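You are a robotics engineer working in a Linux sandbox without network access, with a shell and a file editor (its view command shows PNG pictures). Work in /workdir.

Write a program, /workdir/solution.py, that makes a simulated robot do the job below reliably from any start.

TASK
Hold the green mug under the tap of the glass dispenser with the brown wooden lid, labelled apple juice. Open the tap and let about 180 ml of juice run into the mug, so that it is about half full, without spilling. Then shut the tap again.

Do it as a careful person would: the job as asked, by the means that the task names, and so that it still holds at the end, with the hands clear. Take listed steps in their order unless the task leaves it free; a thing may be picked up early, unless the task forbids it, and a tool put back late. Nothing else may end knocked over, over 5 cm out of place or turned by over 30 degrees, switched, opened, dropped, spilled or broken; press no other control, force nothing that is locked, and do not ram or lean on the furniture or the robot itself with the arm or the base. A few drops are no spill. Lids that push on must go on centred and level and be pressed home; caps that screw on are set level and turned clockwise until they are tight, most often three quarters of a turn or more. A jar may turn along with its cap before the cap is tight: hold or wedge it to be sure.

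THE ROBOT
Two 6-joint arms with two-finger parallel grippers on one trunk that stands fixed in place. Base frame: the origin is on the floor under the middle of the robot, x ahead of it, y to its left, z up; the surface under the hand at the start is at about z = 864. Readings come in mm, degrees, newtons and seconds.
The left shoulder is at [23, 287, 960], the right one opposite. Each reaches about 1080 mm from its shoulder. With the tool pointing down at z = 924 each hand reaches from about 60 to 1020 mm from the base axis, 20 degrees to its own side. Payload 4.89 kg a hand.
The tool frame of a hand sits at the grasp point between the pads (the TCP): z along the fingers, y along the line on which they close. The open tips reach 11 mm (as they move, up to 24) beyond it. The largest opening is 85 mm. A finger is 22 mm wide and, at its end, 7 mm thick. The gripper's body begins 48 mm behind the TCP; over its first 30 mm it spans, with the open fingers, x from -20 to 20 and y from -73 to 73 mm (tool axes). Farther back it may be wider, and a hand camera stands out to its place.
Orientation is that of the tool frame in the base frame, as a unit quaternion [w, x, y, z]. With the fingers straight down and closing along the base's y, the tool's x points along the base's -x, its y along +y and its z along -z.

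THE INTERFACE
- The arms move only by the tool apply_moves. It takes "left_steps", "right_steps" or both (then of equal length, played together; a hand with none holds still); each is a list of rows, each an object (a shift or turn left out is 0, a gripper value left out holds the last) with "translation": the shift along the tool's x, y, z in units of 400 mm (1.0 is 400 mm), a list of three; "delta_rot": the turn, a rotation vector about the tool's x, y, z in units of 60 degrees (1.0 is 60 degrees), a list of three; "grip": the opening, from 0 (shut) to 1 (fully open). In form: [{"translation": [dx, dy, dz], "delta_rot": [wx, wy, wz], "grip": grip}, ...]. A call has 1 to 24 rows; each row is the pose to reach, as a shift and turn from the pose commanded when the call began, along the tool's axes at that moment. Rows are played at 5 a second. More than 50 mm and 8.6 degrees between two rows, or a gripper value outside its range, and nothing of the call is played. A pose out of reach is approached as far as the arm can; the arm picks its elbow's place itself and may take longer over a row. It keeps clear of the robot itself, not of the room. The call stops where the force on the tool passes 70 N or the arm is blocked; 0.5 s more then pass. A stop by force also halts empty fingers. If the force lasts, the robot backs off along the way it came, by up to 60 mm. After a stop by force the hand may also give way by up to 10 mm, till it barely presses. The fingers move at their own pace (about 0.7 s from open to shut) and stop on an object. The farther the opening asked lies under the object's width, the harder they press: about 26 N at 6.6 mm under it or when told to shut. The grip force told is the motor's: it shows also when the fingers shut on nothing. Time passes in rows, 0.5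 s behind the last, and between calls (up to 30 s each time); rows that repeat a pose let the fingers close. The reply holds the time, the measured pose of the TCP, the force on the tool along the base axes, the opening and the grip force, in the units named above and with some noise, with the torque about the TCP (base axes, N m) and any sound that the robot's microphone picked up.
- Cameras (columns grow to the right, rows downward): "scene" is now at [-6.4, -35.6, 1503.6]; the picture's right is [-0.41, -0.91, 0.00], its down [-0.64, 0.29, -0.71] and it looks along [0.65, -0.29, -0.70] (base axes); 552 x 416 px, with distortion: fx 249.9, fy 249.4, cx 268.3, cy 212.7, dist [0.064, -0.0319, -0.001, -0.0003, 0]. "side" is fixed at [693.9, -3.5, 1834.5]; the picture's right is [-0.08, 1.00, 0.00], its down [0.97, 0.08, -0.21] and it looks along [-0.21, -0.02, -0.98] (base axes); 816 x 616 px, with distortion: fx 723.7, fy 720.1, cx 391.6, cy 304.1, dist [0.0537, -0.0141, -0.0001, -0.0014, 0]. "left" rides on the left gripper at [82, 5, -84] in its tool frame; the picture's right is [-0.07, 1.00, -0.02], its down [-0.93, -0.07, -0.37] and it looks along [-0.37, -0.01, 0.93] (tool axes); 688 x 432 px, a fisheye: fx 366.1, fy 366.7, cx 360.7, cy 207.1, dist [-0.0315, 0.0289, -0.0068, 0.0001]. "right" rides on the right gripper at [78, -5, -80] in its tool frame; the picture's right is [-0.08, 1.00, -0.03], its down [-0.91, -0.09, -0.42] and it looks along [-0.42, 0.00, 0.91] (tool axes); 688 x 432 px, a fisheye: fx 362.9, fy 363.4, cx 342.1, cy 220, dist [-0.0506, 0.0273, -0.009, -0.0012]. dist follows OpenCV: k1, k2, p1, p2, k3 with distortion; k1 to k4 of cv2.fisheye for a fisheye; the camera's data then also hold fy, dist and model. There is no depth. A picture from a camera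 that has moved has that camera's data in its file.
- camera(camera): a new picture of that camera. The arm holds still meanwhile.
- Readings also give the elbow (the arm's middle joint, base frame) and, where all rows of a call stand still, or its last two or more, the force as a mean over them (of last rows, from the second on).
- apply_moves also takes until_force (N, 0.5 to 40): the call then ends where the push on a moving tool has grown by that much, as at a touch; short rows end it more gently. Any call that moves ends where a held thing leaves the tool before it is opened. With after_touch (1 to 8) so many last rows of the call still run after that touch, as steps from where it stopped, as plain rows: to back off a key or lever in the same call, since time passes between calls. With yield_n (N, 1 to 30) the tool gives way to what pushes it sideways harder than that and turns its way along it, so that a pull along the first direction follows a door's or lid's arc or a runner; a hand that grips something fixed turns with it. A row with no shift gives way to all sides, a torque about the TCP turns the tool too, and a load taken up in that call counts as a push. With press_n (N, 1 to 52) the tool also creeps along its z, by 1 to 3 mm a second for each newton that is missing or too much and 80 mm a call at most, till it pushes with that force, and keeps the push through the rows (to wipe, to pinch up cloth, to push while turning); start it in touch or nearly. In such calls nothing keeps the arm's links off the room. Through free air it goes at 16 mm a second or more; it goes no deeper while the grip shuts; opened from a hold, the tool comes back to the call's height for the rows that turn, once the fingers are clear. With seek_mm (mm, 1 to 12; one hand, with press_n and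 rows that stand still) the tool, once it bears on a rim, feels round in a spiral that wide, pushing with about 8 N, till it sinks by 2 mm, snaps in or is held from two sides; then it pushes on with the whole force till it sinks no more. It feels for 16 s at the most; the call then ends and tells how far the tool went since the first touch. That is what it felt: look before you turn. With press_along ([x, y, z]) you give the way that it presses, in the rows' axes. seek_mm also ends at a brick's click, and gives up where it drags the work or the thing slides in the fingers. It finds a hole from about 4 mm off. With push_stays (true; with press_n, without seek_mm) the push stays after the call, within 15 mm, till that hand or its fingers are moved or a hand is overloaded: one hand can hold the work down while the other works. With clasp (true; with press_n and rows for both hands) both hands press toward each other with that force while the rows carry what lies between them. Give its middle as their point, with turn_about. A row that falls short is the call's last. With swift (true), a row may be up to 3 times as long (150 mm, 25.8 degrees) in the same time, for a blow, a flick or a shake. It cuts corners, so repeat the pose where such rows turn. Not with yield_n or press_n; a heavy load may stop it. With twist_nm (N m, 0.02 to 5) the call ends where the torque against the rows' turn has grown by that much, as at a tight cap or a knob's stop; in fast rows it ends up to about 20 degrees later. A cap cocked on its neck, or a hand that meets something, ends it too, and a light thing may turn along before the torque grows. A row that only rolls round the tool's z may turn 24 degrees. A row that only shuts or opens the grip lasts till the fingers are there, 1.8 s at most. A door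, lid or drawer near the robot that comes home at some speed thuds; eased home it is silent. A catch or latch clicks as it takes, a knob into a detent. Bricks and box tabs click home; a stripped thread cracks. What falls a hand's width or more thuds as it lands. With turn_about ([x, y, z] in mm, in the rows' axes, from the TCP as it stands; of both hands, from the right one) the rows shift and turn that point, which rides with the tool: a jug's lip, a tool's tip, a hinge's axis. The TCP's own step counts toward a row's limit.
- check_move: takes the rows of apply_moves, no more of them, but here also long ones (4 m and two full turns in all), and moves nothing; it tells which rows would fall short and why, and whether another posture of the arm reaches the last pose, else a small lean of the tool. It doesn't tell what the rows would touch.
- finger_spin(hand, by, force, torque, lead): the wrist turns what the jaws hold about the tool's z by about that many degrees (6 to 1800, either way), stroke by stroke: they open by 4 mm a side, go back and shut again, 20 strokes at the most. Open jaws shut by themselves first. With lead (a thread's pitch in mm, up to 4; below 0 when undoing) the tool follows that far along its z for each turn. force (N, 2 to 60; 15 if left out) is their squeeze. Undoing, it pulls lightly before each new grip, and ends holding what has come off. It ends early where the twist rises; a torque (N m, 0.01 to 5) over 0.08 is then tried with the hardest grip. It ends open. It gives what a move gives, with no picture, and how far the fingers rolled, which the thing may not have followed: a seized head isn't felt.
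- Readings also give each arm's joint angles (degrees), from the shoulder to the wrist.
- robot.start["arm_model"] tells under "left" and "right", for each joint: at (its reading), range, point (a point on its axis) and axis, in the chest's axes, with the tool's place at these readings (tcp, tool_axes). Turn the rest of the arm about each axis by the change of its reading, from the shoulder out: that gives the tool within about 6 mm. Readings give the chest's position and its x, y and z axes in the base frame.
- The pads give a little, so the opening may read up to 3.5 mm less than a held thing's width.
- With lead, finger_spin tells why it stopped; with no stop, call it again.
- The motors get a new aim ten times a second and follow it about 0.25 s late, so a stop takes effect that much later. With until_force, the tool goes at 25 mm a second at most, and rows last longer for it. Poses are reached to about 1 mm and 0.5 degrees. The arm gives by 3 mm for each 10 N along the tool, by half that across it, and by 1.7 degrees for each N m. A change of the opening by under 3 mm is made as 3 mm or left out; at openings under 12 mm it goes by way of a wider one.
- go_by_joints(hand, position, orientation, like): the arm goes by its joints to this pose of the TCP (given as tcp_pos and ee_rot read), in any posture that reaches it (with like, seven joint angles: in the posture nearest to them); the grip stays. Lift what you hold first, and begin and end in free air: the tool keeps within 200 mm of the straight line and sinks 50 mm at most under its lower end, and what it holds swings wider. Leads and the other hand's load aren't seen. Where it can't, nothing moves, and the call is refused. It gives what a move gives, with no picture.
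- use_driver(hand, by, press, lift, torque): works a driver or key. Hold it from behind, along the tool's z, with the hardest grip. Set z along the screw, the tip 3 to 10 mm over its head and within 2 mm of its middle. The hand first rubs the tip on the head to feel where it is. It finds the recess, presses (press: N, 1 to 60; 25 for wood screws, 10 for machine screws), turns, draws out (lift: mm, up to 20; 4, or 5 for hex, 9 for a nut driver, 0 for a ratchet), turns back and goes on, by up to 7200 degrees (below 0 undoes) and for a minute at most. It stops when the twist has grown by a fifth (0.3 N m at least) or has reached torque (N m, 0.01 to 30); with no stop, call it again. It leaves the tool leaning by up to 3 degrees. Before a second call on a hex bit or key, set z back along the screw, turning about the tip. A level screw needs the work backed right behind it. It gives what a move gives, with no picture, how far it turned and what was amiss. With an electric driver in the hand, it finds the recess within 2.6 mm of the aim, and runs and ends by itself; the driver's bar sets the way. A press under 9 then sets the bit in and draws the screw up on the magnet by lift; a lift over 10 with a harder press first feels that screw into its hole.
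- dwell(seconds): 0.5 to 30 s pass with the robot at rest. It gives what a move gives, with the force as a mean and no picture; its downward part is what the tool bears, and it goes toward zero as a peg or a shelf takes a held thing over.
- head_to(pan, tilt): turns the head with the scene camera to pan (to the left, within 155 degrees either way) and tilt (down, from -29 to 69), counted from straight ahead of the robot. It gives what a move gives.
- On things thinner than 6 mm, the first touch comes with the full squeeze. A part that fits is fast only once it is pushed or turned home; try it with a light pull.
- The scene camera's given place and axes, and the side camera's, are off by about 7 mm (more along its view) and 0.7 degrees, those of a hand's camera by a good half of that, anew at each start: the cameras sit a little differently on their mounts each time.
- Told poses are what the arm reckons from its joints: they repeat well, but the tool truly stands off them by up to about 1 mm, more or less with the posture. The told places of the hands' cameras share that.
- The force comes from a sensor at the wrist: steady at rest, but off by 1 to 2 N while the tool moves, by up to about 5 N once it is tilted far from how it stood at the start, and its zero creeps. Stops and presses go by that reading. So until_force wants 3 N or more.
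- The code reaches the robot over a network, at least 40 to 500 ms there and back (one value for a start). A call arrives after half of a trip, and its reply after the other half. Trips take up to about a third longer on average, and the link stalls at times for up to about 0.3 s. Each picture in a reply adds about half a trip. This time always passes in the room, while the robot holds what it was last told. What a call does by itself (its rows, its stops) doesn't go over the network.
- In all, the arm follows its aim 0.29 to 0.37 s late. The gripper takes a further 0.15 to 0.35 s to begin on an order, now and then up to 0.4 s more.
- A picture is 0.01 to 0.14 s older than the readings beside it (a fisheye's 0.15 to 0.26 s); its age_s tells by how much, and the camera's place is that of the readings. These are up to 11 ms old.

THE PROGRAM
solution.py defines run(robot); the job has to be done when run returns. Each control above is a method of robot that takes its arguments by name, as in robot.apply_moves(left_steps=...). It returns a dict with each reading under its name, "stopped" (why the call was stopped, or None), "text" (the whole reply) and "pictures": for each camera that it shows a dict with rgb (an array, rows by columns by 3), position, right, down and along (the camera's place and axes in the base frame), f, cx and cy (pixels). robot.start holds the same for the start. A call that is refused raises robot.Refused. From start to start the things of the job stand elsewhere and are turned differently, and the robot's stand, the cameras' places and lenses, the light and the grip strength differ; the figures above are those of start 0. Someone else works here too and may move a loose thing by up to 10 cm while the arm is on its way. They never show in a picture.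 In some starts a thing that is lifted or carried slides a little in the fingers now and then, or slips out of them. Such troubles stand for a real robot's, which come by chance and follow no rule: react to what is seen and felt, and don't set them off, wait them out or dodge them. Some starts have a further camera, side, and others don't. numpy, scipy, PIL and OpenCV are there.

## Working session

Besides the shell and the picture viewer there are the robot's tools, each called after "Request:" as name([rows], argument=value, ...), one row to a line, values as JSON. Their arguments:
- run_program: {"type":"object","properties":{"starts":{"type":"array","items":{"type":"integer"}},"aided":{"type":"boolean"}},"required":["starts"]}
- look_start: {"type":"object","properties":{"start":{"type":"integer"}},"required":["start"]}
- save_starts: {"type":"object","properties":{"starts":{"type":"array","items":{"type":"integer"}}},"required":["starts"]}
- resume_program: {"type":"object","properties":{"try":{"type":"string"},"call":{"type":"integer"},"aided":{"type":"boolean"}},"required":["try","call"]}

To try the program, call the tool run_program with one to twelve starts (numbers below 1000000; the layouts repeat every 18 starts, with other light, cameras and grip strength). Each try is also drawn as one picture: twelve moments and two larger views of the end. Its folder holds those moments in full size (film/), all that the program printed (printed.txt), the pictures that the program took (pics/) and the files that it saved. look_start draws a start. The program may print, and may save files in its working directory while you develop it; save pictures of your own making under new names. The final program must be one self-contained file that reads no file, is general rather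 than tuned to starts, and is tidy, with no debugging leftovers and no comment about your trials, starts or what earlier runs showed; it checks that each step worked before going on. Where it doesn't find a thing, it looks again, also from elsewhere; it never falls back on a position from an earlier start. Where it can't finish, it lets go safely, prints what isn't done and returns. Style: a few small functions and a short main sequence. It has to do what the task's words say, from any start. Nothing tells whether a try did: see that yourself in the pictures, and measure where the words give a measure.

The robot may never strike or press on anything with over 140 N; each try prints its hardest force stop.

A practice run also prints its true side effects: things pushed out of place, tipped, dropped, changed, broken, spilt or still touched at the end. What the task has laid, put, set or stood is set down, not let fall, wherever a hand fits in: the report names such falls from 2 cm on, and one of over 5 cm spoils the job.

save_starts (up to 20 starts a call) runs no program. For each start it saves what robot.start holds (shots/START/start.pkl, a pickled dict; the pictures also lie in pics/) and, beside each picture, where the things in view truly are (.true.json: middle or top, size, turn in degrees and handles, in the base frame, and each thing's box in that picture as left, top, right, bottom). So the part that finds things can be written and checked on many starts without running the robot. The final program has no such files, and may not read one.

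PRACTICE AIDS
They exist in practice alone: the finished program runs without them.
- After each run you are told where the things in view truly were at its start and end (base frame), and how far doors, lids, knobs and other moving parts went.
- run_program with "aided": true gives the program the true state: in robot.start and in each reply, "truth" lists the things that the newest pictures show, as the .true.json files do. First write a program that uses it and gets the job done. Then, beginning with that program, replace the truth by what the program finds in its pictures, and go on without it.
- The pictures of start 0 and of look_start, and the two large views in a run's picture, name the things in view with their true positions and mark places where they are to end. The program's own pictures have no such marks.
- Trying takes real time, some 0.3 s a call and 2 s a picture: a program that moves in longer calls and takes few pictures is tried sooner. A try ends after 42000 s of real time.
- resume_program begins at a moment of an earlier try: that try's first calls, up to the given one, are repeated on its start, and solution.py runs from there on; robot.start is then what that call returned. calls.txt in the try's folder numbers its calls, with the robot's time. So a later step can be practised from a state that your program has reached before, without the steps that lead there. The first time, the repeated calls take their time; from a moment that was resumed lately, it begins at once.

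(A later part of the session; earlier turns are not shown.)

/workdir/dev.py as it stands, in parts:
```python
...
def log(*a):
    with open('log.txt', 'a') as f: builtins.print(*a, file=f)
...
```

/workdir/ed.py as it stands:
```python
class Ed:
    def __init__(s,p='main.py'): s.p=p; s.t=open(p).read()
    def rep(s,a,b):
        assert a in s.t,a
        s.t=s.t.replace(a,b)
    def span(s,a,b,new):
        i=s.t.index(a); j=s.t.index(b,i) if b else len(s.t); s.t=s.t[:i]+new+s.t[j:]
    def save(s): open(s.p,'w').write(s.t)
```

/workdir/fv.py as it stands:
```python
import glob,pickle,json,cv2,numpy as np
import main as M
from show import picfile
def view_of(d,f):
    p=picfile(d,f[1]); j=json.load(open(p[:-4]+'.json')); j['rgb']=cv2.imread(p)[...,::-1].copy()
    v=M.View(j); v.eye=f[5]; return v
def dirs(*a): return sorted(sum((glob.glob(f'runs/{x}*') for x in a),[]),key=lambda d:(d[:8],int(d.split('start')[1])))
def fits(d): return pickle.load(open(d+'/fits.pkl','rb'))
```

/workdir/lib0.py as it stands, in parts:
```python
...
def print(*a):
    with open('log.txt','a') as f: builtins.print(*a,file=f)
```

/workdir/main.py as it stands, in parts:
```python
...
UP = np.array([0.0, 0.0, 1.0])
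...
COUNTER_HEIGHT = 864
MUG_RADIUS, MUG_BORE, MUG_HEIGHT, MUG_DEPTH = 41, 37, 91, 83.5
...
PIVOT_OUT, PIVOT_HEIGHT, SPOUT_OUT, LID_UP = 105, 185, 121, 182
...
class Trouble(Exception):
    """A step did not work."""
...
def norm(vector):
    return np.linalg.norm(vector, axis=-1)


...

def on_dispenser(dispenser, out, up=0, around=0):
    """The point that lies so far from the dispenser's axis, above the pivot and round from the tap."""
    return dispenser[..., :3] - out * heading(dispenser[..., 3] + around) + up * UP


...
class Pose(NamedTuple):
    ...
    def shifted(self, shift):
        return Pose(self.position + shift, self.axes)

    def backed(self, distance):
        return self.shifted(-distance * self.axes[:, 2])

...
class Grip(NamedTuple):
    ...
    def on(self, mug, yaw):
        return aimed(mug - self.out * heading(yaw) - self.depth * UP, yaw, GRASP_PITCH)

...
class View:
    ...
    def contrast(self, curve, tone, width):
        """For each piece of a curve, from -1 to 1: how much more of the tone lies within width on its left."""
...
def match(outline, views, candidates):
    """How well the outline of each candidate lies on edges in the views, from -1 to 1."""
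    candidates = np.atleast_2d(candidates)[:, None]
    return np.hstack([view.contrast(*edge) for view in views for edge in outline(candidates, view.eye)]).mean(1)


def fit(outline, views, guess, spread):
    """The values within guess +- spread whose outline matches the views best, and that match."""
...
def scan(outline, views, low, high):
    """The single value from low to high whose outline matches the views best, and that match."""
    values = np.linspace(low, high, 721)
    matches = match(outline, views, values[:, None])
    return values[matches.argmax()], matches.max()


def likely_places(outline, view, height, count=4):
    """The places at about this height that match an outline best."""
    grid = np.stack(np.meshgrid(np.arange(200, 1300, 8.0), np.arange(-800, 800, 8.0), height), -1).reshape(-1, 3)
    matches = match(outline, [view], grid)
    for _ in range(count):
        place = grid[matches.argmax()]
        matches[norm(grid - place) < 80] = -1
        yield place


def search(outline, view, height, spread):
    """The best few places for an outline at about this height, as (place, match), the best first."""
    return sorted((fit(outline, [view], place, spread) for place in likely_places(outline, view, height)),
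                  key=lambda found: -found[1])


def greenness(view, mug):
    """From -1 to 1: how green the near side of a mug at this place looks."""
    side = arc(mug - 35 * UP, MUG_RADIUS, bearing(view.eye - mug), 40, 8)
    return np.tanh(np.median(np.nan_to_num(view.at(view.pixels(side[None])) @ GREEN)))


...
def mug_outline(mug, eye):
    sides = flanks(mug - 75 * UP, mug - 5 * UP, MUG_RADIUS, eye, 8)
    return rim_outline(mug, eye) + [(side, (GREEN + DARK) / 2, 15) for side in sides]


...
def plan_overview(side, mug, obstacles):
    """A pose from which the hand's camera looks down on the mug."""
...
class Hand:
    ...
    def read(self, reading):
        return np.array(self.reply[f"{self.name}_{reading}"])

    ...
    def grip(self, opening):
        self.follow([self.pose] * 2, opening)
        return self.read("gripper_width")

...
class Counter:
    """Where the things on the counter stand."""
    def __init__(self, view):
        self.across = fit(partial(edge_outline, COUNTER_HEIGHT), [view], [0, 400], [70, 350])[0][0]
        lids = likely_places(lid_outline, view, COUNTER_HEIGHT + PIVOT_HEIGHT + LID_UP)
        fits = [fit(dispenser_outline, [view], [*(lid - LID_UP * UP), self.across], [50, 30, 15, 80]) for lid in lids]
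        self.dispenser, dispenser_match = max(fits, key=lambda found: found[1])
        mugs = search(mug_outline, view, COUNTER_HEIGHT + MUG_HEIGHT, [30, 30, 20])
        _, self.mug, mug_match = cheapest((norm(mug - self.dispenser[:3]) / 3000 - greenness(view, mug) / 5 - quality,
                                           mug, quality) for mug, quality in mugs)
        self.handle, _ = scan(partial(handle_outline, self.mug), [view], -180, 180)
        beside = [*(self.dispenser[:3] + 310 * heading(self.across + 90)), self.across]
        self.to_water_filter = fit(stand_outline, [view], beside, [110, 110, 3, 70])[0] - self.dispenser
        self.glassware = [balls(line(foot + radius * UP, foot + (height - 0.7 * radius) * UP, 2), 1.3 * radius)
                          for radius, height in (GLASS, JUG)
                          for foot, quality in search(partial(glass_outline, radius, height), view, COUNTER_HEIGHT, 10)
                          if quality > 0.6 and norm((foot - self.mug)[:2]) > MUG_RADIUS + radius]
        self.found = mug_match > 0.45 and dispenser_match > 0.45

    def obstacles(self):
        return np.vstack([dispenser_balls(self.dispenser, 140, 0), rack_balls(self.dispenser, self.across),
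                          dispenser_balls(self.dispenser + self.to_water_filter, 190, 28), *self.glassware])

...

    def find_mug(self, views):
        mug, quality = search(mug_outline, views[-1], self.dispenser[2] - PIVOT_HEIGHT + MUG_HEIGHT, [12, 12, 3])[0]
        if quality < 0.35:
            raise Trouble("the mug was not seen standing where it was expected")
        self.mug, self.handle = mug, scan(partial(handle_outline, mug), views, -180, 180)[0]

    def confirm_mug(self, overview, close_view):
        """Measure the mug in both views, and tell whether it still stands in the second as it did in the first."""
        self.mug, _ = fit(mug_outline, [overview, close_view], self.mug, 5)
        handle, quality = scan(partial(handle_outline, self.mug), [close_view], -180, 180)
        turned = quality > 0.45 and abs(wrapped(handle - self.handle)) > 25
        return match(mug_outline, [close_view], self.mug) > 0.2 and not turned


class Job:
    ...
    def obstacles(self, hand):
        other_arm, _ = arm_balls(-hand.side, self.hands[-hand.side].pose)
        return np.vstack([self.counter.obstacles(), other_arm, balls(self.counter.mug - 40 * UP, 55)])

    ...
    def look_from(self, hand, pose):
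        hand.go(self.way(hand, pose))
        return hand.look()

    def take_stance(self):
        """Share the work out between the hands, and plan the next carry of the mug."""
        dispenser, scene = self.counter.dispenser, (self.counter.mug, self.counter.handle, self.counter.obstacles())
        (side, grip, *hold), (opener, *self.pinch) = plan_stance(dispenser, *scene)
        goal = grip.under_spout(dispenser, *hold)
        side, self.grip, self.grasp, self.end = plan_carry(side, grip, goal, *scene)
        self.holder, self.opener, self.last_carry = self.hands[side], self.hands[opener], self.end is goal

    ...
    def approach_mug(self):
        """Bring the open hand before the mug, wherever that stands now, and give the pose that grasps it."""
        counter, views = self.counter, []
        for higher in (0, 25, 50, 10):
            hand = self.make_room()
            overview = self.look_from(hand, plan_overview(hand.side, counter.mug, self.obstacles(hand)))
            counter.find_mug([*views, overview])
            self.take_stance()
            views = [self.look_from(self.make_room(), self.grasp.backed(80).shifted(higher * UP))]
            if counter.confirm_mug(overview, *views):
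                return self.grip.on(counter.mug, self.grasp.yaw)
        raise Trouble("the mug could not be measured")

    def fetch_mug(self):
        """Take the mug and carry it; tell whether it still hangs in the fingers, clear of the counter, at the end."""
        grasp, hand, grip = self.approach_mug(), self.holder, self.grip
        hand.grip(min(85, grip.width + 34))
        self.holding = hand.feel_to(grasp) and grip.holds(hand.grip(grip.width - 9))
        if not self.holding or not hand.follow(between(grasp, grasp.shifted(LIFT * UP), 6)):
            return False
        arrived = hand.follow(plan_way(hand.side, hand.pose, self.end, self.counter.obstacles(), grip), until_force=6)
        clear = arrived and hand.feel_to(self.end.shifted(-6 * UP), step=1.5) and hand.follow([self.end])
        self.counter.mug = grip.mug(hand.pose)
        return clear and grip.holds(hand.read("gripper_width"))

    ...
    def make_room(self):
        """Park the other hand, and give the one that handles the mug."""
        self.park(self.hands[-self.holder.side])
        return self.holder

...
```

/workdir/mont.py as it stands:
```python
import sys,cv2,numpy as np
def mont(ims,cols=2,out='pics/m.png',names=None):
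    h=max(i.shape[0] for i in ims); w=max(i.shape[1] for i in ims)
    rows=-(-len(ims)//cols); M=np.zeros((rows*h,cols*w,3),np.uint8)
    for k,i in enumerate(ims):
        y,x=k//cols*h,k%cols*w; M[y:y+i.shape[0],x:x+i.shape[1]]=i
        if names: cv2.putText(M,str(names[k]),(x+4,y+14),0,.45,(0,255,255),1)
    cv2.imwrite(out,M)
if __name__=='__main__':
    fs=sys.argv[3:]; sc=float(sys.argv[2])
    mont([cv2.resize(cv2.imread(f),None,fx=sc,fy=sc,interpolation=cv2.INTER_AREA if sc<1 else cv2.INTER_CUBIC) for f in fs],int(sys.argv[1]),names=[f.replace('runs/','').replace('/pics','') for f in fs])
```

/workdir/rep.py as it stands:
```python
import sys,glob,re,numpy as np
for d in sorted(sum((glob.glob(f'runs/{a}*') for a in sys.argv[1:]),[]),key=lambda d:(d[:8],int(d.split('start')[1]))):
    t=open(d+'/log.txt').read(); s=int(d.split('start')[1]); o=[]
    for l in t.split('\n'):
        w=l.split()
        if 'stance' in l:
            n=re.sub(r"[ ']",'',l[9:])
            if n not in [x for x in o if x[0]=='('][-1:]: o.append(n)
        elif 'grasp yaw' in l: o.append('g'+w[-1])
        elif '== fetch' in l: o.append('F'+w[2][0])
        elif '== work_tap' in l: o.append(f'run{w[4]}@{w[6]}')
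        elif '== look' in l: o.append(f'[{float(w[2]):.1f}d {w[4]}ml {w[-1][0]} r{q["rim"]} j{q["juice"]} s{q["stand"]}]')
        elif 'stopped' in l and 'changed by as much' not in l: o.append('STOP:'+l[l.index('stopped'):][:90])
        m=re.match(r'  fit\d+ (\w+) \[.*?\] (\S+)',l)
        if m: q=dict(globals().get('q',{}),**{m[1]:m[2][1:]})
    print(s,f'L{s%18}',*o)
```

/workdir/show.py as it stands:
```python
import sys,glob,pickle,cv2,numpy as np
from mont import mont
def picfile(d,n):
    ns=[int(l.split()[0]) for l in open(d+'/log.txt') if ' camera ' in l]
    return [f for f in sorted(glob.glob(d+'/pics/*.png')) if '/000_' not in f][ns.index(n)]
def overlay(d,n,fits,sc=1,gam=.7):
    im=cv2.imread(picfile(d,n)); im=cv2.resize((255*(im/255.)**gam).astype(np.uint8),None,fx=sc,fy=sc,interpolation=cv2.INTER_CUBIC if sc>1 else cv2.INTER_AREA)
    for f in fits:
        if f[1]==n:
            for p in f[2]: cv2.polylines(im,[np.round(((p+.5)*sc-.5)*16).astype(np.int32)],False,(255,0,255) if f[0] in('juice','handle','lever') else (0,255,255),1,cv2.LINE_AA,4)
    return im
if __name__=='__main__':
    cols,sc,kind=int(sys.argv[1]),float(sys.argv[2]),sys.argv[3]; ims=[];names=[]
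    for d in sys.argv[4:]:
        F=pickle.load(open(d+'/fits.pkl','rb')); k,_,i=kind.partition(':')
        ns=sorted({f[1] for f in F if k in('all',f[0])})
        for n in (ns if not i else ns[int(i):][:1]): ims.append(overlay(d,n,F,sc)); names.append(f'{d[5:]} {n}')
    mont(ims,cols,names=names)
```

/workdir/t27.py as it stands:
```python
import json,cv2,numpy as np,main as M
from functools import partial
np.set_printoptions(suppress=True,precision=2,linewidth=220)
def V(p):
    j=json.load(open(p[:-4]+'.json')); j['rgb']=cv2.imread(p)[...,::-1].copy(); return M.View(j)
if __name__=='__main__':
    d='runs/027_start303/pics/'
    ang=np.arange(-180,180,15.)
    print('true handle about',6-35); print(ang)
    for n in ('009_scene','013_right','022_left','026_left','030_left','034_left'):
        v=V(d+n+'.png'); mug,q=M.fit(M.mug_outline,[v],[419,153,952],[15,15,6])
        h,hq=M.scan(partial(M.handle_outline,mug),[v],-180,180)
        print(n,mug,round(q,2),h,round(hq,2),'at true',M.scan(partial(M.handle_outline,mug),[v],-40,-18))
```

Request:
run_program(starts=[300,303,264,267,259,260], aided=true)

```text
start 300: the program ran to its end; ended at 129 s after 68 calls; force stops 0; side effects: none; picture: runs/028_start300/film.png
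truly, at the start (base frame, mm): mug middle [437.0, -208.0, 911.0], turned 145.0 degrees; juice dispenser lid middle [675.0, -253.0, 1237.0], turned -120.0 degrees; juice dispenser tap middle [584.0, -201.0, 1072.0], turned to 0.0 degrees (shut 0.0, open 60.0); water filter tap middle [600.0, 138.0, 1072.0], turned to 0.0 degrees (shut 0.0, open 60.0); juice dispenser middle [652.0, -240.0, 1045.0], turned -120.0 degrees; filter upper tank middle [703.0, 99.0, 1196.0], turned -111.0 degrees; juice glass middle [402.0, 15.0, 915.0], turned -172.0 degrees; granola dispenser crank middle [625.0, -605.0, 1059.0], turned to 0.0 degrees (shut 0.0, open 360.0); mini cherry jam middle [430.0, -409.0, 891.0], turned -74.0 degrees; granola dispenser lid middle [700.0, -611.0, 1367.0], turned -95.0 degrees; mini cherry jam middle [379.0, -407.0, 891.0], turned -74.0 degrees; juice glass middle [385.0, -84.0, 915.0], turned -174.0 degrees; mini apricot jam middle [428.0, -481.0, 891.0], turned -108.0 degrees; water jug middle [440.0, 228.0, 950.0], turned -145.0 degrees; mini apricot jam middle [378.0, -479.0, 891.0], turned -90.0 degrees; water filter middle [677.0, 109.0, 1005.0], turned -111.0 degrees
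truly, at the end (base frame, mm): mug middle [557.0, -184.0, 911.0], turned 66.0 degrees; juice dispenser lid middle [674.0, -254.0, 1237.0], turned -118.0 degrees; juice dispenser tap middle [585.0, -203.0, 1072.0], turned to 0.0 degrees (shut 0.0, open 60.0); water filter tap middle [600.0, 138.0, 1072.0], turned to 0.0 degrees (shut 0.0, open 60.0); juice dispenser middle [653.0, -241.0, 1045.0], turned -119.0 degrees; water jug middle [440.0, 228.0, 950.0], turned -145.0 degrees; filter upper tank middle [703.0, 99.0, 1196.0], turned -111.0 degrees; granola dispenser lid middle [700.0, -611.0, 1367.0], turned -95.0 degrees; mini cherry jam middle [379.0, -407.0, 891.0], turned -74.0 degrees; mini cherry jam middle [430.0, -409.0, 891.0], turned -74.0 degrees; coffee mill lid middle [817.0, 313.0, 1227.0], turned -95.0 degrees
truly, parts that move: juice dispenser tap turns from 0 (shut) to 60 (open) degrees: 0 at the start, 0 to 25.6 on the way, 0 at the end; water filter tap turns from 0 (shut) to 60 (open) degrees: 0 at the start, 0 to 0 on the way, 0 at the end; granola dispenser crank turns from 0 (shut) to 360 (open) degrees: 0 at the start, 0 to 0 on the way, 0 at the end; maple syrup pump slides from 0 (shut) to 13 (open) mm: -0 at the start, -0 to -0 on the way, -0 at the end; buffet top drawer slides from 0 (shut) to 380 (open) mm: -0 at the start, -0 to -0 on the way, -0 at the end
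Done: about 167 ml are in the mug, the tap is shut.

start 303: the program ran to its end; ended at 165 s after 88 calls; force stops 0; side effects: none; picture: runs/028_start303/film.png
truly, at the start (base frame, mm): mug middle [432.0, 151.0, 907.0], turned 6.0 degrees; juice dispenser lid middle [650.0, 304.0, 1233.0], turned -28.0 degrees; juice dispenser tap middle [601.0, 211.0, 1069.0], turned to 0.0 degrees (shut 0.0, open 60.0); granola dispenser crank middle [658.0, -76.0, 1055.0], turned to 0.0 degrees (shut 0.0, open 360.0); juice dispenser middle [638.0, 280.0, 1041.0], turned -28.0 degrees; granola dispenser lid middle [734.0, -71.0, 1363.0], turned -87.0 degrees; mini cherry jam middle [410.0, 22.0, 887.0], turned -50.0 degrees; mini cherry jam middle [363.0, 4.0, 887.0], turned -51.0 degrees; mini apricot jam middle [437.0, -45.0, 887.0], turned -85.0 degrees; mini apricot jam middle [390.0, -63.0, 887.0], turned -67.0 degrees; water filter tap middle [510.0, 570.0, 1069.0], turned to 0.0 degrees (shut 0.0, open 60.0); juice glass middle [403.0, 369.0, 911.0], turned 151.0 degrees; mini honey middle [414.0, -127.0, 887.0], turned -43.0 degrees; mini honey middle [463.0, -109.0, 887.0], turned -81.0 degrees; jam tray middle [437.0, -81.0, 871.0], turned -68.0 degrees; filter upper tank middle [617.0, 595.0, 1192.0], turned -77.0 degrees
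truly, at the end (base frame, mm): mug middle [575.0, 175.0, 907.0], turned -88.0 degrees; juice dispenser lid middle [653.0, 305.0, 1233.0], turned -27.0 degrees; juice dispenser tap middle [602.0, 216.0, 1069.0], turned to 0.0 degrees (shut 0.0, open 60.0); corn flakes dispenser lid middle [748.0, -321.0, 1363.0], turned -87.0 degrees; juice dispenser middle [640.0, 284.0, 1041.0], turned -29.0 degrees; water filter tap middle [510.0, 570.0, 1069.0], turned to 0.0 degrees (shut 0.0, open 60.0); filter upper tank middle [617.0, 595.0, 1192.0], turned -77.0 degrees; corn flakes dispenser crank middle [673.0, -325.0, 1055.0], turned to 0.0 degrees (shut 0.0, open 360.0); juice glass middle [403.0, 369.0, 911.0], turned 151.0 degrees; granola dispenser lid middle [734.0, -71.0, 1363.0], turned -87.0 degrees; cereal bowl middle [452.0, -389.0, 892.0], turned -177.0 degrees; juice glass middle [398.0, 480.0, 911.0], turned -168.0 degrees
truly, parts that move: juice dispenser tap turns from 0 (shut) to 60 (open) degrees: 0 at the start, 0 to 25.9 on the way, 0 at the end; granola dispenser crank turns from 0 (shut) to 360 (open) degrees: 0 at the start, 0 to 0 on the way, 0 at the end; water filter tap turns from 0 (shut) to 60 (open) degrees: 0 at the start, 0 to 0 on the way, 0 at the end; corn flakes dispenser crank turns from 0 (shut) to 360 (open) degrees: 0 at the start, 0 to 0 on the way, 0 at the end; maple syrup pump slides from 0 (shut) to 13 (open) mm: -0 at the start, -0 to -0 on the way, -0 at the end
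Done: about 186 ml are in the mug, the tap is shut.

start 264: the program ran to its end; ended at 100 s after 45 calls; force stops 0; side effects: none; picture: runs/028_start264/film.png
truly, at the start (base frame, mm): mug middle [437.0, -208.0, 911.0], turned 145.0 degrees; water filter tap middle [600.0, 138.0, 1072.0], turned to 0.0 degrees (shut 0.0, open 60.0); juice dispenser lid middle [675.0, -253.0, 1237.0], turned -120.0 degrees; juice dispenser tap middle [584.0, -201.0, 1072.0], turned to 0.0 degrees (shut 0.0, open 60.0); filter upper tank middle [703.0, 99.0, 1196.0], turned -111.0 degrees; juice glass middle [402.0, 15.0, 915.0], turned -172.0 degrees; juice dispenser middle [652.0, -240.0, 1045.0], turned -120.0 degrees; juice glass middle [385.0, -84.0, 915.0], turned -174.0 degrees; water jug middle [440.0, 228.0, 950.0], turned -145.0 degrees; granola dispenser crank middle [625.0, -605.0, 1059.0], turned to 0.0 degrees (shut 0.0, open 360.0); mini cherry jam middle [430.0, -409.0, 891.0], turned -74.0 degrees; mini cherry jam middle [379.0, -407.0, 891.0], turned -74.0 degrees; water filter middle [677.0, 109.0, 1005.0], turned -111.0 degrees; mini apricot jam middle [428.0, -481.0, 891.0], turned -108.0 degrees; mini apricot jam middle [378.0, -479.0, 891.0], turned -90.0 degrees; mini honey middle [375.0, -548.0, 891.0], turned -66.0 degrees
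truly, at the end (base frame, mm): mug middle [437.0, -208.0, 911.0], turned 145.0 degrees; juice dispenser lid middle [675.0, -253.0, 1237.0], turned -120.0 degrees; juice dispenser tap middle [584.0, -201.0, 1072.0], turned to 0.0 degrees (shut 0.0, open 60.0); water filter tap middle [600.0, 138.0, 1072.0], turned to 0.0 degrees (shut 0.0, open 60.0); juice dispenser middle [652.0, -240.0, 1045.0], turned -120.0 degrees; water jug middle [440.0, 228.0, 950.0], turned -145.0 degrees; filter upper tank middle [703.0, 99.0, 1196.0], turned -111.0 degrees; granola dispenser lid middle [700.0, -611.0, 1367.0], turned -95.0 degrees; mini cherry jam middle [379.0, -407.0, 891.0], turned -74.0 degrees; mini cherry jam middle [430.0, -409.0, 891.0], turned -74.0 degrees; coffee mill lid middle [817.0, 313.0, 1227.0], turned -95.0 degrees
truly, parts that move: water filter tap turns from 0 (shut) to 60 (open) degrees: 0 at the start, 0 to 0 on the way, 0 at the end; juice dispenser tap turns from 0 (shut) to 60 (open) degrees: 0 at the start, 0 to 0 on the way, 0 at the end; granola dispenser crank turns from 0 (shut) to 360 (open) degrees: 0 at the start, 0 to 0 on the way, 0 at the end; maple syrup pump slides from 0 (shut) to 13 (open) mm: -0 at the start, -0 to -0 on the way, -0 at the end
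Setback: the mug was not seen standing where it was expected.
Setback: the mug was not seen standing where it was expected.
Setback: the mug was not seen standing where it was expected.
Not done: no juice is in the mug.

start 267: the program ran to its end; ended at 184 s after 105 calls; force stops 0; side effects: none; picture: runs/028_start267/film.png
truly, at the start (base frame, mm): mug middle [432.0, 150.0, 907.0], turned 6.0 degrees; water filter tap middle [510.0, 570.0, 1069.0], turned to 0.0 degrees (shut 0.0, open 60.0); juice dispenser lid middle [650.0, 304.0, 1233.0], turned -28.0 degrees; filter upper tank middle [617.0, 595.0, 1192.0], turned -77.0 degrees; granola dispenser crank middle [658.0, -76.0, 1055.0], turned to 0.0 degrees (shut 0.0, open 360.0); juice dispenser middle [638.0, 280.0, 1041.0], turned -28.0 degrees; water filter middle [590.0, 589.0, 1001.0], turned -77.0 degrees; juice dispenser tap middle [601.0, 211.0, 1069.0], turned to 0.0 degrees (shut 0.0, open 60.0); mini cherry jam middle [363.0, 4.0, 887.0], turned -51.0 degrees; mini apricot jam middle [390.0, -63.0, 887.0], turned -67.0 degrees; mini cherry jam middle [410.0, 22.0, 887.0], turned -50.0 degrees; mini apricot jam middle [437.0, -45.0, 887.0], turned -85.0 degrees; juice glass middle [398.0, 480.0, 911.0], turned -168.0 degrees; juice glass middle [403.0, 369.0, 911.0], turned 150.0 degrees; mini honey middle [414.0, -127.0, 887.0], turned -43.0 degrees; mini honey middle [463.0, -109.0, 887.0], turned -81.0 degrees
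truly, at the end (base frame, mm): mug middle [590.0, 185.0, 907.0], turned 10.0 degrees; juice dispenser lid middle [650.0, 299.0, 1233.0], turned -27.0 degrees; juice dispenser tap middle [602.0, 207.0, 1069.0], turned to 0.0 degrees (shut 0.0, open 60.0); corn flakes dispenser lid middle [748.0, -321.0, 1363.0], turned -87.0 degrees; juice dispenser middle [638.0, 277.0, 1041.0], turned -27.0 degrees; water filter tap middle [510.0, 570.0, 1069.0], turned to 0.0 degrees (shut 0.0, open 60.0); filter upper tank middle [617.0, 595.0, 1192.0], turned -77.0 degrees; corn flakes dispenser crank middle [673.0, -326.0, 1055.0], turned to 0.0 degrees (shut 0.0, open 360.0); juice glass middle [403.0, 369.0, 911.0], turned 150.0 degrees; granola dispenser lid middle [734.0, -72.0, 1363.0], turned -87.0 degrees; cereal bowl middle [452.0, -389.0, 892.0], turned -177.0 degrees; juice glass middle [398.0, 480.0, 911.0], turned -168.0 degrees
truly, parts that move: water filter tap turns from 0 (shut) to 60 (open) degrees: 0 at the start, 0 to 0 on the way, 0 at the end; granola dispenser crank turns from 0 (shut) to 360 (open) degrees: 0 at the start, 0 to 0 on the way, 0 at the end; juice dispenser tap turns from 0 (shut) to 60 (open) degrees: 0 at the start, 0 to 19.6 on the way, 0 at the end; corn flakes dispenser crank turns from 0 (shut) to 360 (open) degrees: 0 at the start, 0 to 0 on the way, 0 at the end; maple syrup pump slides from 0 (shut) to 13 (open) mm: -0 at the start, -0 to -0 on the way, -0 at the end
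Done: about 178 ml are in the mug, the tap is shut.

start 259: the program ran to its end; ended at 119 s after 71 calls; force stops 0; side effects: none; picture: runs/028_start259/film.png
truly, at the start (base frame, mm): mug middle [392.0, -83.0, 905.0], turned -112.0 degrees; juice dispenser lid middle [671.0, 19.0, 1231.0], turned -133.0 degrees; filter upper tank middle [590.0, 297.0, 1189.0], turned -119.0 degrees; juice dispenser tap middle [595.0, 91.0, 1066.0], turned to 0.0 degrees (shut 0.0, open 60.0); juice dispenser middle [652.0, 37.0, 1038.0], turned -133.0 degrees; water filter tap middle [494.0, 350.0, 1066.0], turned to 0.0 degrees (shut 0.0, open 60.0); granola dispenser crank middle [698.0, -313.0, 1052.0], turned to 0.0 degrees (shut 0.0, open 360.0); mini cherry jam middle [432.0, -246.0, 885.0], turned -15.0 degrees; mini apricot jam middle [492.0, -285.0, 885.0], turned -50.0 degrees; mini cherry jam middle [404.0, -288.0, 885.0], turned -16.0 degrees; water filter middle [566.0, 310.0, 998.0], turned -119.0 degrees; mini apricot jam middle [464.0, -327.0, 885.0], turned -32.0 degrees; juice glass middle [371.0, 69.0, 909.0], turned -177.0 degrees; mini honey middle [550.0, -323.0, 885.0], turned -46.0 degrees; maple syrup pump middle [802.0, -123.0, 1035.0], slid to -0.0 (shut 0.0, open 13.0); juice glass middle [352.0, 172.0, 909.0], turned 127.0 degrees
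truly, at the end (base frame, mm): mug middle [561.0, 77.0, 905.0], turned -81.0 degrees; filter upper tank middle [590.0, 297.0, 1189.0], turned -119.0 degrees; water filter tap middle [494.0, 350.0, 1066.0], turned to 0.0 degrees (shut 0.0, open 60.0); water filter middle [566.0, 310.0, 998.0], turned -119.0 degrees; granola dispenser lid middle [773.0, -305.0, 1360.0], turned -83.0 degrees; juice dispenser tap middle [594.0, 91.0, 1066.0], turned to -0.0 degrees (shut 0.0, open 60.0); granola dispenser crank middle [698.0, -313.0, 1052.0], turned to 0.0 degrees (shut 0.0, open 360.0); water jug middle [355.0, 467.0, 944.0], turned -133.0 degrees; juice dispenser lid middle [671.0, 20.0, 1231.0], turned -133.0 degrees; mini cherry jam middle [404.0, -288.0, 885.0], turned -16.0 degrees; mini apricot jam middle [464.0, -327.0, 885.0], turned -32.0 degrees; mini cherry jam middle [432.0, -246.0, 885.0], turned -15.0 degrees; juice glass middle [352.0, 172.0, 909.0], turned 127.0 degrees
truly, parts that move: juice dispenser tap turns from 0 (shut) to 60 (open) degrees: 0 at the start, 0 to 25.6 on the way, -0 at the end; water filter tap turns from 0 (shut) to 60 (open) degrees: 0 at the start, 0 to 0 on the way, 0 at the end; granola dispenser crank turns from 0 (shut) to 360 (open) degrees: 0 at the start, 0 to 0 on the way, 0 at the end; maple syrup pump slides from 0 (shut) to 13 (open) mm: -0 at the start, -0 to -0 on the way, -0 at the end; buffet top drawer slides from 0 (shut) to 380 (open) mm: 0 at the start, 0 to 0 on the way, 0 at the end
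Done: about 171 ml are in the mug, the tap is shut.

start 260: the program ran to its end; ended at 148 s after 88 calls; force stops 0; side effects: none; picture: runs/028_start260/film.png
truly, at the start (base frame, mm): mug middle [375.0, -75.0, 913.0], turned 147.0 degrees; filter upper tank middle [627.0, 264.0, 1197.0], turned -104.0 degrees; water filter tap middle [520.0, 292.0, 1074.0], turned to 0.0 degrees (shut 0.0, open 60.0); granola dispenser crank middle [638.0, -354.0, 1060.0], turned to 0.0 degrees (shut 0.0, open 360.0); juice dispenser tap middle [569.0, 15.0, 1074.0], turned to 0.0 degrees (shut 0.0, open 60.0); juice dispenser lid middle [671.0, -10.0, 1239.0], turned -104.0 degrees; water filter middle [600.0, 271.0, 1006.0], turned -104.0 degrees; maple syrup pump middle [760.0, -187.0, 1043.0], slid to -0.0 (shut 0.0, open 13.0); juice dispenser middle [645.0, -3.0, 1046.0], turned -104.0 degrees; mini cherry jam middle [406.0, -267.0, 892.0], turned -71.0 degrees; juice glass middle [360.0, 154.0, 917.0], turned 131.0 degrees; mini apricot jam middle [406.0, -339.0, 892.0], turned -106.0 degrees; mini cherry jam middle [355.0, -267.0, 892.0], turned -72.0 degrees; juice glass middle [362.0, 47.0, 917.0], turned -145.0 degrees; mini apricot jam middle [356.0, -339.0, 892.0], turned -88.0 degrees; mini honey middle [408.0, -408.0, 892.0], turned -102.0 degrees
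truly, at the end (base frame, mm): mug middle [544.0, 23.0, 913.0], turned 74.0 degrees; water filter tap middle [520.0, 292.0, 1074.0], turned to 0.0 degrees (shut 0.0, open 60.0); filter upper tank middle [627.0, 264.0, 1197.0], turned -104.0 degrees; granola dispenser lid middle [714.0, -354.0, 1368.0], turned -90.0 degrees; granola dispenser crank middle [638.0, -354.0, 1060.0], turned to 0.0 degrees (shut 0.0, open 360.0); water filter middle [600.0, 271.0, 1006.0], turned -104.0 degrees; water jug middle [344.0, 471.0, 952.0], turned -146.0 degrees; juice dispenser lid middle [667.0, -10.0, 1239.0], turned -102.0 degrees; mini apricot jam middle [406.0, -339.0, 892.0], turned -106.0 degrees; mini apricot jam middle [356.0, -339.0, 892.0], turned -88.0 degrees; mini cherry jam middle [406.0, -267.0, 892.0], turned -71.0 degrees; mini cherry jam middle [355.0, -267.0, 892.0], turned -72.0 degrees; juice dispenser tap middle [567.0, 13.0, 1074.0], turned to 0.0 degrees (shut 0.0, open 60.0); corn flakes dispenser lid middle [712.0, -604.0, 1368.0], turned -90.0 degrees; mini honey middle [356.0, -408.0, 892.0], turned -64.0 degrees; mini honey middle [408.0, -408.0, 892.0], turned -102.0 degrees
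truly, parts that move: water filter tap turns from 0 (shut) to 60 (open) degrees: 0 at the start, 0 to 0 on the way, 0 at the end; granola dispenser crank turns from 0 (shut) to 360 (open) degrees: 0 at the start, 0 to 0 on the way, 0 at the end; juice dispenser tap turns from 0 (shut) to 60 (open) degrees: 0 at the start, 0 to 23.3 on the way, 0 at the end; maple syrup pump slides from 0 (shut) to 13 (open) mm: -0 at the start, -0 to -0 on the way, -0 at the end; buffet top drawer slides from 0 (shut) to 380 (open) mm: 46.6 at the start, 46.6 to 46.6 on the way, 46.6 at the end
Done: about 186 ml are in the mug, the tap is shut.
```

```bash
cd /workdir && python3 rep.py 028; grep "fit\|TRUE mug\|camera" runs/028_start264/log.txt | head -30 | cut -c1-140; python3 mont.py 3 0.8 $(ls runs/028_start264/pics/*.png | grep -v "/000_" | sed -n '3p;6p;10p'); ls runs/028_start264/pics/*.png | xargs -n1 basename | tr '\n' ' '
```

```text
259 L7 (-1,B,70,18)(1,30,50) gR-2 gR-3 FT [0.2d 0ml T r.53 j.39 s.57] run160@- [0.2d 171ml T r.49 j.90 s.59]
260 L8 (-1,B,40,18)(1,0,60) gR98 gR100 FT [-0.2d 0ml T r.52 j.44 s.57] run149@- [0.0d 135ml T r.47 j.78 s.57] [0.1d 135ml T r.47 j.82 s.57] run180@- [-0.2d 186ml T r.45 j.76 s.57]
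264 L12 (-1,B,40,18)(1,0,60) gR88 gR88 gR84
267 L15 (1,B,-40,18)(-1,0,60) gL20 gL16 FT [0.9d 0ml T r.46 j.42 s.61] run130@- [0.4d 117ml T r.46 j.82 s.61] [1.2d 116ml T r.46 j.81 s.61] run178@- [1.8d 155ml T r.46 j.81 s.61] [1.2d 155ml T r.46 j.81 s.61] run180@- [1.4d 178ml T r.46 j.80 s.62]
300 L12 (-1,B,40,18)(1,0,60) gR88 gR89 FT [-0.4d 0ml T r.44 j.61 s.58] run180@- [-0.4d 167ml T r.44 j.85 s.57]
303 L15 (1,B,-40,18)(-1,0,60) gL18 gL115 gL115 FT [1.2d 0ml T r.44 j.56 s.60] run180@- [0.4d 158ml T r.47 j.71 s.59] [0.2d 159ml T r.46 j.72 s.59] run181@- [0.1d 186ml T r.47 j.72 s.59]
3 camera left
   TRUE mug [ 445.4 -218.7  956. ] 110.0 0
  fit0 finger [-2.7  2.7  6.5] 0.77 [0.79, 0.75]
6 camera right
   TRUE mug [ 445.4 -218.7  956. ] 110.0 0
  fit1 finger [ 1.5  0.4 -0.1] 0.81 [0.77, 0.84]
8 camera scene
   TRUE mug [ 445.4 -218.7  956. ] 110.0 0
  fit2 dispenser [ 674.4 -250.6 1063.9  -29.6] 0.70 
  fit3 mug [ 442.1 -215.4  974.6] 0.66 
  fit4 mug [997.9 333.9 939.5] 0.45 
  fit5 handle [108.] 0.71 
  fit6 stand [ 696.5  102.  1066.9  -22.6] 0.61 
11 camera left
   TRUE mug [ 445.4 -218.7  956. ] 110.0 0
  fit7 finger [-2.6  2.6  6.6] 0.78 [0.8, 0.74, 0.79]
  fit8 stand [ 672.2 -254.  1049.   -31. ] 0.71 
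14 camera left
   TRUE mug [ 445.4 -218.7  956. ] 110.0 0
  fit9 finger [-2.5  2.6  6.5] 0.77 [0.8, 0.74, 0.8, 0.74]
  fit10 stand [ 673.2 -252.3 1049.3  -29.6] 0.66 [0.69, 0.63]
18 camera right
   TRUE mug [ 445.4 -218.7  956. ] 110.0 0
  fit11 finger [ 1.5  0.4 -0.2] 0.76 [0.77, 0.84, 0.67]
21 camera scene
   TRUE mug [ 445.4 -218.7  956. ] 110.0 0
  fit12 dispenser [ 674.1 -250.8 1064.   -30.2] 0.70 
  fit13 mug [ 442.1 -214.8  974.3] 0.66 
  fit14 mug [997.8 331.7 940.1] 0.43 
  fit15 handle [108.] 0.65 
000_left.png 000_right.png 000_scene.png 000_side.png 004_left.png 007_right.png 010_scene.png 014_left.png 018_left.png 023_right.png 027_scene.png 031_left.png 035_left.png 040_right.png 044_scene.png 048_left.png 052_left.png 057_right.png 
```

View /workdir/pics/m.png

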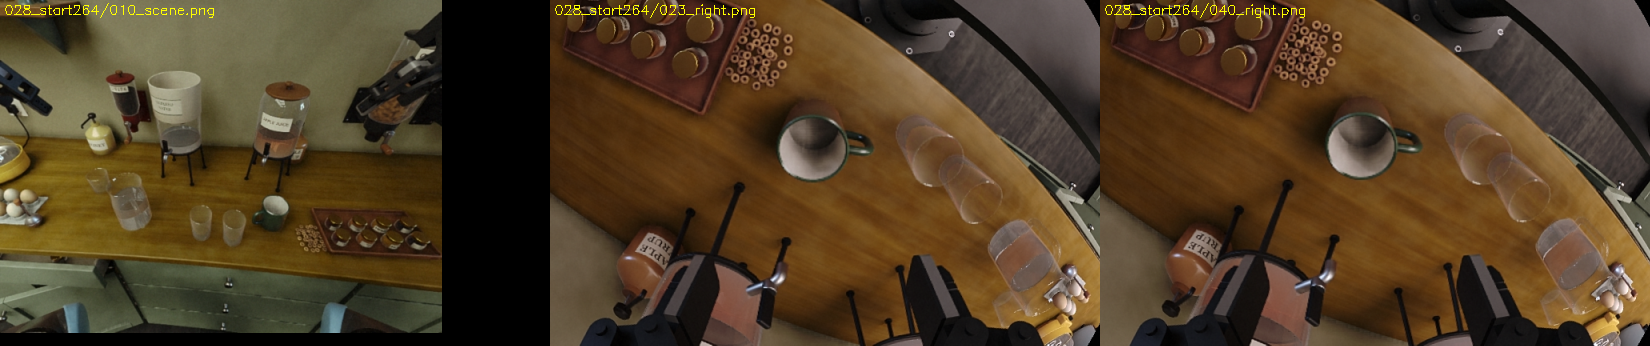

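```bash
cd /workdir && cat > t32.py <<'EOF'
from t27 import *
v=V('runs/028_start264/pics/023_right.png')
m,q=M.fit(M.mug_outline,[v],[445.4,-218.7,955.3],[12,12,3]); print(m,q,[v.contrast(*e).mean().round(2) for e in M.mug_outline(m[None,None],v.eye)])
for p in M.likely_places(M.mug_outline,v,955.3,8): print(p,M.match(M.mug_outline,[v],p))
print(M.search(M.mug_outline,v,955.3,[12,12,3]))
g=np.stack(np.meshgrid(np.arange(432,465,4.),np.arange(-232,-200,4.),955.3),-1).reshape(-1,3); print(M.match(M.mug_outline,[v],g).reshape(8,-1))
im=cv2.imread('runs/028_start264/pics/023_right.png')[110:240,270:420]; cv2.imwrite('pics/m.png',cv2.resize(im,None,fx=4,fy=4,interpolation=cv2.INTER_CUBIC))
EOF
python3 t32.py
```

```text
[ 446.3  -220.65  958.2 ] 0.5057717985199114 [np.float64(0.79), np.float64(0.78), np.float64(-0.17), np.float64(-0.09)]
[496.  648.  955.3] [0.26]
[ 448.  -216.   955.3] [0.26]
[ 704.  -376.   955.3] [0.25]
[ 816.  -288.   955.3] [0.25]
[448.  408.  955.3] [0.24]
[616.  144.  955.3] [0.23]
[488.  568.  955.3] [0.23]
[ 968.  -376.   955.3] [0.22]
[(array([ 446.34, -220.61,  958.11]), np.float64(0.5057532931600538)), (array([ 709.72, -374.12,  952.38]), np.float64(0.29764426544532063)), (array([ 811.3 , -285.13,  958.25]), np.float64(0.2776252561891537)), (array([495.29, 655.4 , 952.35]), np.float64(0.2746223626613307))]
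[[ 0.07  0.08  0.07  0.09  0.12  0.13  0.12  0.1   0.08]
 [ 0.14  0.15  0.15  0.14  0.17  0.17  0.16  0.12  0.1 ]
 [ 0.12  0.16  0.2   0.2   0.25  0.2   0.16  0.15  0.11]
 [ 0.06  0.13  0.17  0.35  0.5   0.29  0.17  0.13  0.1 ]
 [-0.01  0.07  0.09  0.2   0.26  0.21  0.15  0.08  0.06]
 [-0.02  0.03  0.08  0.15  0.13  0.11  0.11  0.07  0.03]
 [-0.01  0.04  0.06  0.11  0.09  0.05  0.04  0.05  0.05]
 [ 0.03  0.04  0.02  0.07  0.03  0.01 -0.    0.01  0.04]]
```

View /workdir/pics/m.png

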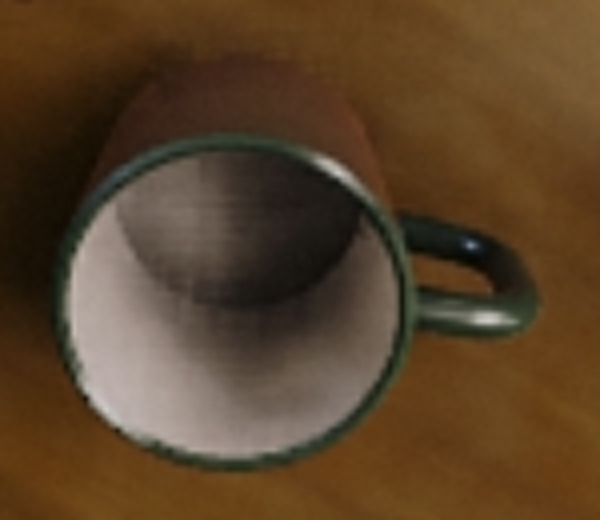

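```bash
cd /workdir && cat > t33.py <<'EOF'
from fv import *
from t27 import V
import re,time
from multiprocessing import Pool
np.set_printoptions(suppress=True,precision=2,linewidth=220)
items=[]
for d in dirs('019','02'):
    try: L=open(d+'/log.txt').read().split('\n'); F=fits(d)
    except: continue
    for i,l in enumerate(L):
        if re.match(r'\d+ camera (left|right)',l) and 'TRUE mug' in L[i+1]:
            n=int(l.split()[0]); blk=[]
            for x in L[i+1:]:
                if re.match(r'\d',x): break
                blk.append(x)
            t=np.array(re.search(r'\[(.*?)\]',blk[0])[1].split(),float); tilt=float(blk[0].split()[-1])
            if any('grasp yaw' in x for x in blk) and any(' handle ' in x for x in blk):
                items.append((d,[f for f in F if f[1]==n and f[0]=='handle'][0],t,tilt))
def job(it):
    d,f,t,tilt=it; v=view_of(d,f) if f else V(d+'/pics/023_right.png'); rs=np.random.RandomState(int(t[0]*10)); out=[]
    c=t+[*rs.uniform(-60,60,2),rs.uniform(-1.5,1.5)]
    for outline in (M.mug_outline,M.rim_outline):
        q=M.fit(outline,[v],t,[12,12,3])[1]; out.append(q)
        for step in (8,4):
            g=c+np.stack(np.meshgrid(np.arange(-200,200,step),np.arange(-200,200,step),0.),-1).reshape(-1,3); m=M.match(outline,[v],g); dist=M.norm(g-t)
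            out+=[m[dist<12].max()-m[dist>25].max()]
        far=np.where(dist>60,m,-1); out.append(M.fit(outline,[v],g[far.argmax()],[12,12,3])[1])
    return out
items.append(('runs/028_start264',None,np.array([445.4,-218.7,956]),0))
R=np.array(Pool(8).map(job,items)); print(len(R))
print('cols: q, margin8, margin4, false q  (mug | rim)')
print(np.percentile(R,[0,2,10,50,90,100],axis=0))
for k in np.argsort(R[:,6])[:5]: print(items[k][0],items[k][3],R[k])
for k in np.argsort(R[:,2])[:5]: print(items[k][0],items[k][3],R[k])
EOF
python3 t33.py
```

```text
94
cols: q, margin8, margin4, false q  (mug | rim)
[[0.51 0.02 0.19 0.13 0.67 0.03 0.26 0.14]
 [0.52 0.04 0.22 0.15 0.68 0.04 0.3  0.15]
 [0.55 0.13 0.26 0.17 0.7  0.19 0.33 0.19]
 [0.64 0.31 0.41 0.23 0.78 0.35 0.47 0.28]
 [0.78 0.46 0.5  0.29 0.88 0.53 0.6  0.39]
 [0.85 0.57 0.56 0.32 0.9  0.67 0.65 0.47]]
runs/025_start227 0.0 [0.55 0.18 0.19 0.28 0.76 0.25 0.26 0.4 ]
runs/025_start227 0.0 [0.52 0.04 0.22 0.29 0.73 0.04 0.3  0.42]
runs/026_start227 0.0 [0.52 0.03 0.22 0.29 0.73 0.03 0.3  0.42]
runs/024_start227 0.0 [0.52 0.04 0.23 0.29 0.73 0.04 0.3  0.41]
runs/019_start11 0.0 [0.6  0.17 0.25 0.3  0.78 0.21 0.31 0.39]
runs/025_start227 0.0 [0.55 0.18 0.19 0.28 0.76 0.25 0.26 0.4 ]
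runs/020_start197 0.0 [0.56 0.02 0.21 0.31 0.77 0.08 0.34 0.4 ]
runs/026_start236 0.0 [0.58 0.22 0.22 0.3  0.77 0.46 0.43 0.29]
runs/025_start227 0.0 [0.52 0.04 0.22 0.29 0.73 0.04 0.3  0.42]
runs/026_start227 0.0 [0.52 0.03 0.22 0.29 0.73 0.03 0.3  0.42]
```

```bash
cd /workdir && python3 - <<'EOF'
from ed import Ed
e = Ed()
e.span("def likely_places(", "def greenness(", '''def likely_places(outline, view, places, count=4):
    """Those of the places that match an outline best."""
    matches = match(outline, [view], places)
    for _ in range(count):
        place = places[matches.argmax()]
        matches[norm(places - place) < 80] = -1
        yield place


def search(outline, view, places, spread):
    """The best few fits of an outline near these places, as (place, match), the best first."""
    return sorted((fit(outline, [view], place, spread) for place in likely_places(outline, view, places)),
                  key=lambda found: -found[1])


''')
e.rep('''def on_dispenser(dispenser, out''', '''def grid(centre, reaches, step):
    """The points of a level patch that reaches so far from its centre along x and y."""
    return centre + np.stack(np.meshgrid(*(np.arange(-far, far, step) for far in reaches), 0.0), -1).reshape(-1, 3)


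def on_dispenser(dispenser, out''')
e.rep('''        lids = likely_places(lid_outline, view, COUNTER_HEIGHT + PIVOT_HEIGHT + LID_UP)
''', '''        top = grid([750, 0, COUNTER_HEIGHT], (550, 800), 8)
        lids = likely_places(lid_outline, view, top + (PIVOT_HEIGHT + LID_UP) * UP)
''')
e.rep("search(mug_outline, view, COUNTER_HEIGHT + MUG_HEIGHT, [30, 30, 20])", "search(mug_outline, view, top + MUG_HEIGHT * UP, [30, 30, 20])")
e.rep("view, COUNTER_HEIGHT, 10)", "view, top, 10)")
e.span("    def find_mug(self, views):", "    def confirm_mug(", '''    def find_mug(self, views):
        """Look for the mug round where it last stood, and tell whether it was found."""
        nearby = grid([*self.mug[:2], self.dispenser[2] - PIVOT_HEIGHT + MUG_HEIGHT], (280, 280), 4)
        mug, quality = search(mug_outline, views[-1], nearby, [12, 12, 3])[0]
        if quality > 0.38:
            self.mug, self.handle = mug, scan(partial(handle_outline, mug), views, -180, 180)[0]
        return quality > 0.38

''')
e.span("        for higher in (0, 25, 50, 10):", "    def fetch_mug(", '''        for higher in np.outer([0, 25, 50, 10, 35], UP):
            hand = self.make_room()
            overview = self.look_from(hand, plan_overview(hand.side, counter.mug + higher, self.obstacles(hand)))
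            if counter.find_mug([*views, overview]):
                self.take_stance()
                views = [self.look_from(self.make_room(), self.grasp.backed(80).shifted(higher))]
                if counter.confirm_mug(overview, *views):
                    return self.grip.on(counter.mug, self.grasp.yaw)
        raise Trouble("the mug was not seen standing where it was expected")

''')
e.save()
EOF
cat main.py dev.py > solution.py; awk 'length > 120 {print FILENAME": "FNR}' main.py; cat > t34.py <<'EOF'
from t27 import *
c=M.Counter(V('runs/028_start264/pics/010_scene.png')); print(c.found,c.mug,c.dispenser,len(c.glassware)); c.dispenser[2]=1049.3
for n in ('023','040','057'): print(c.find_mug([V(f'runs/028_start264/pics/{n}_right.png')]),c.mug,c.handle)
EOF
python3 t34.py
```

```text
True [ 442.11 -215.36  974.55] [ 674.38 -250.56 1063.89  -29.61] 4
True [ 446.39 -220.65  958.2 ] 109.0
True [ 446.07 -220.74  958.25] 109.0
True [ 446.3  -220.41  958.13] 109.0
```

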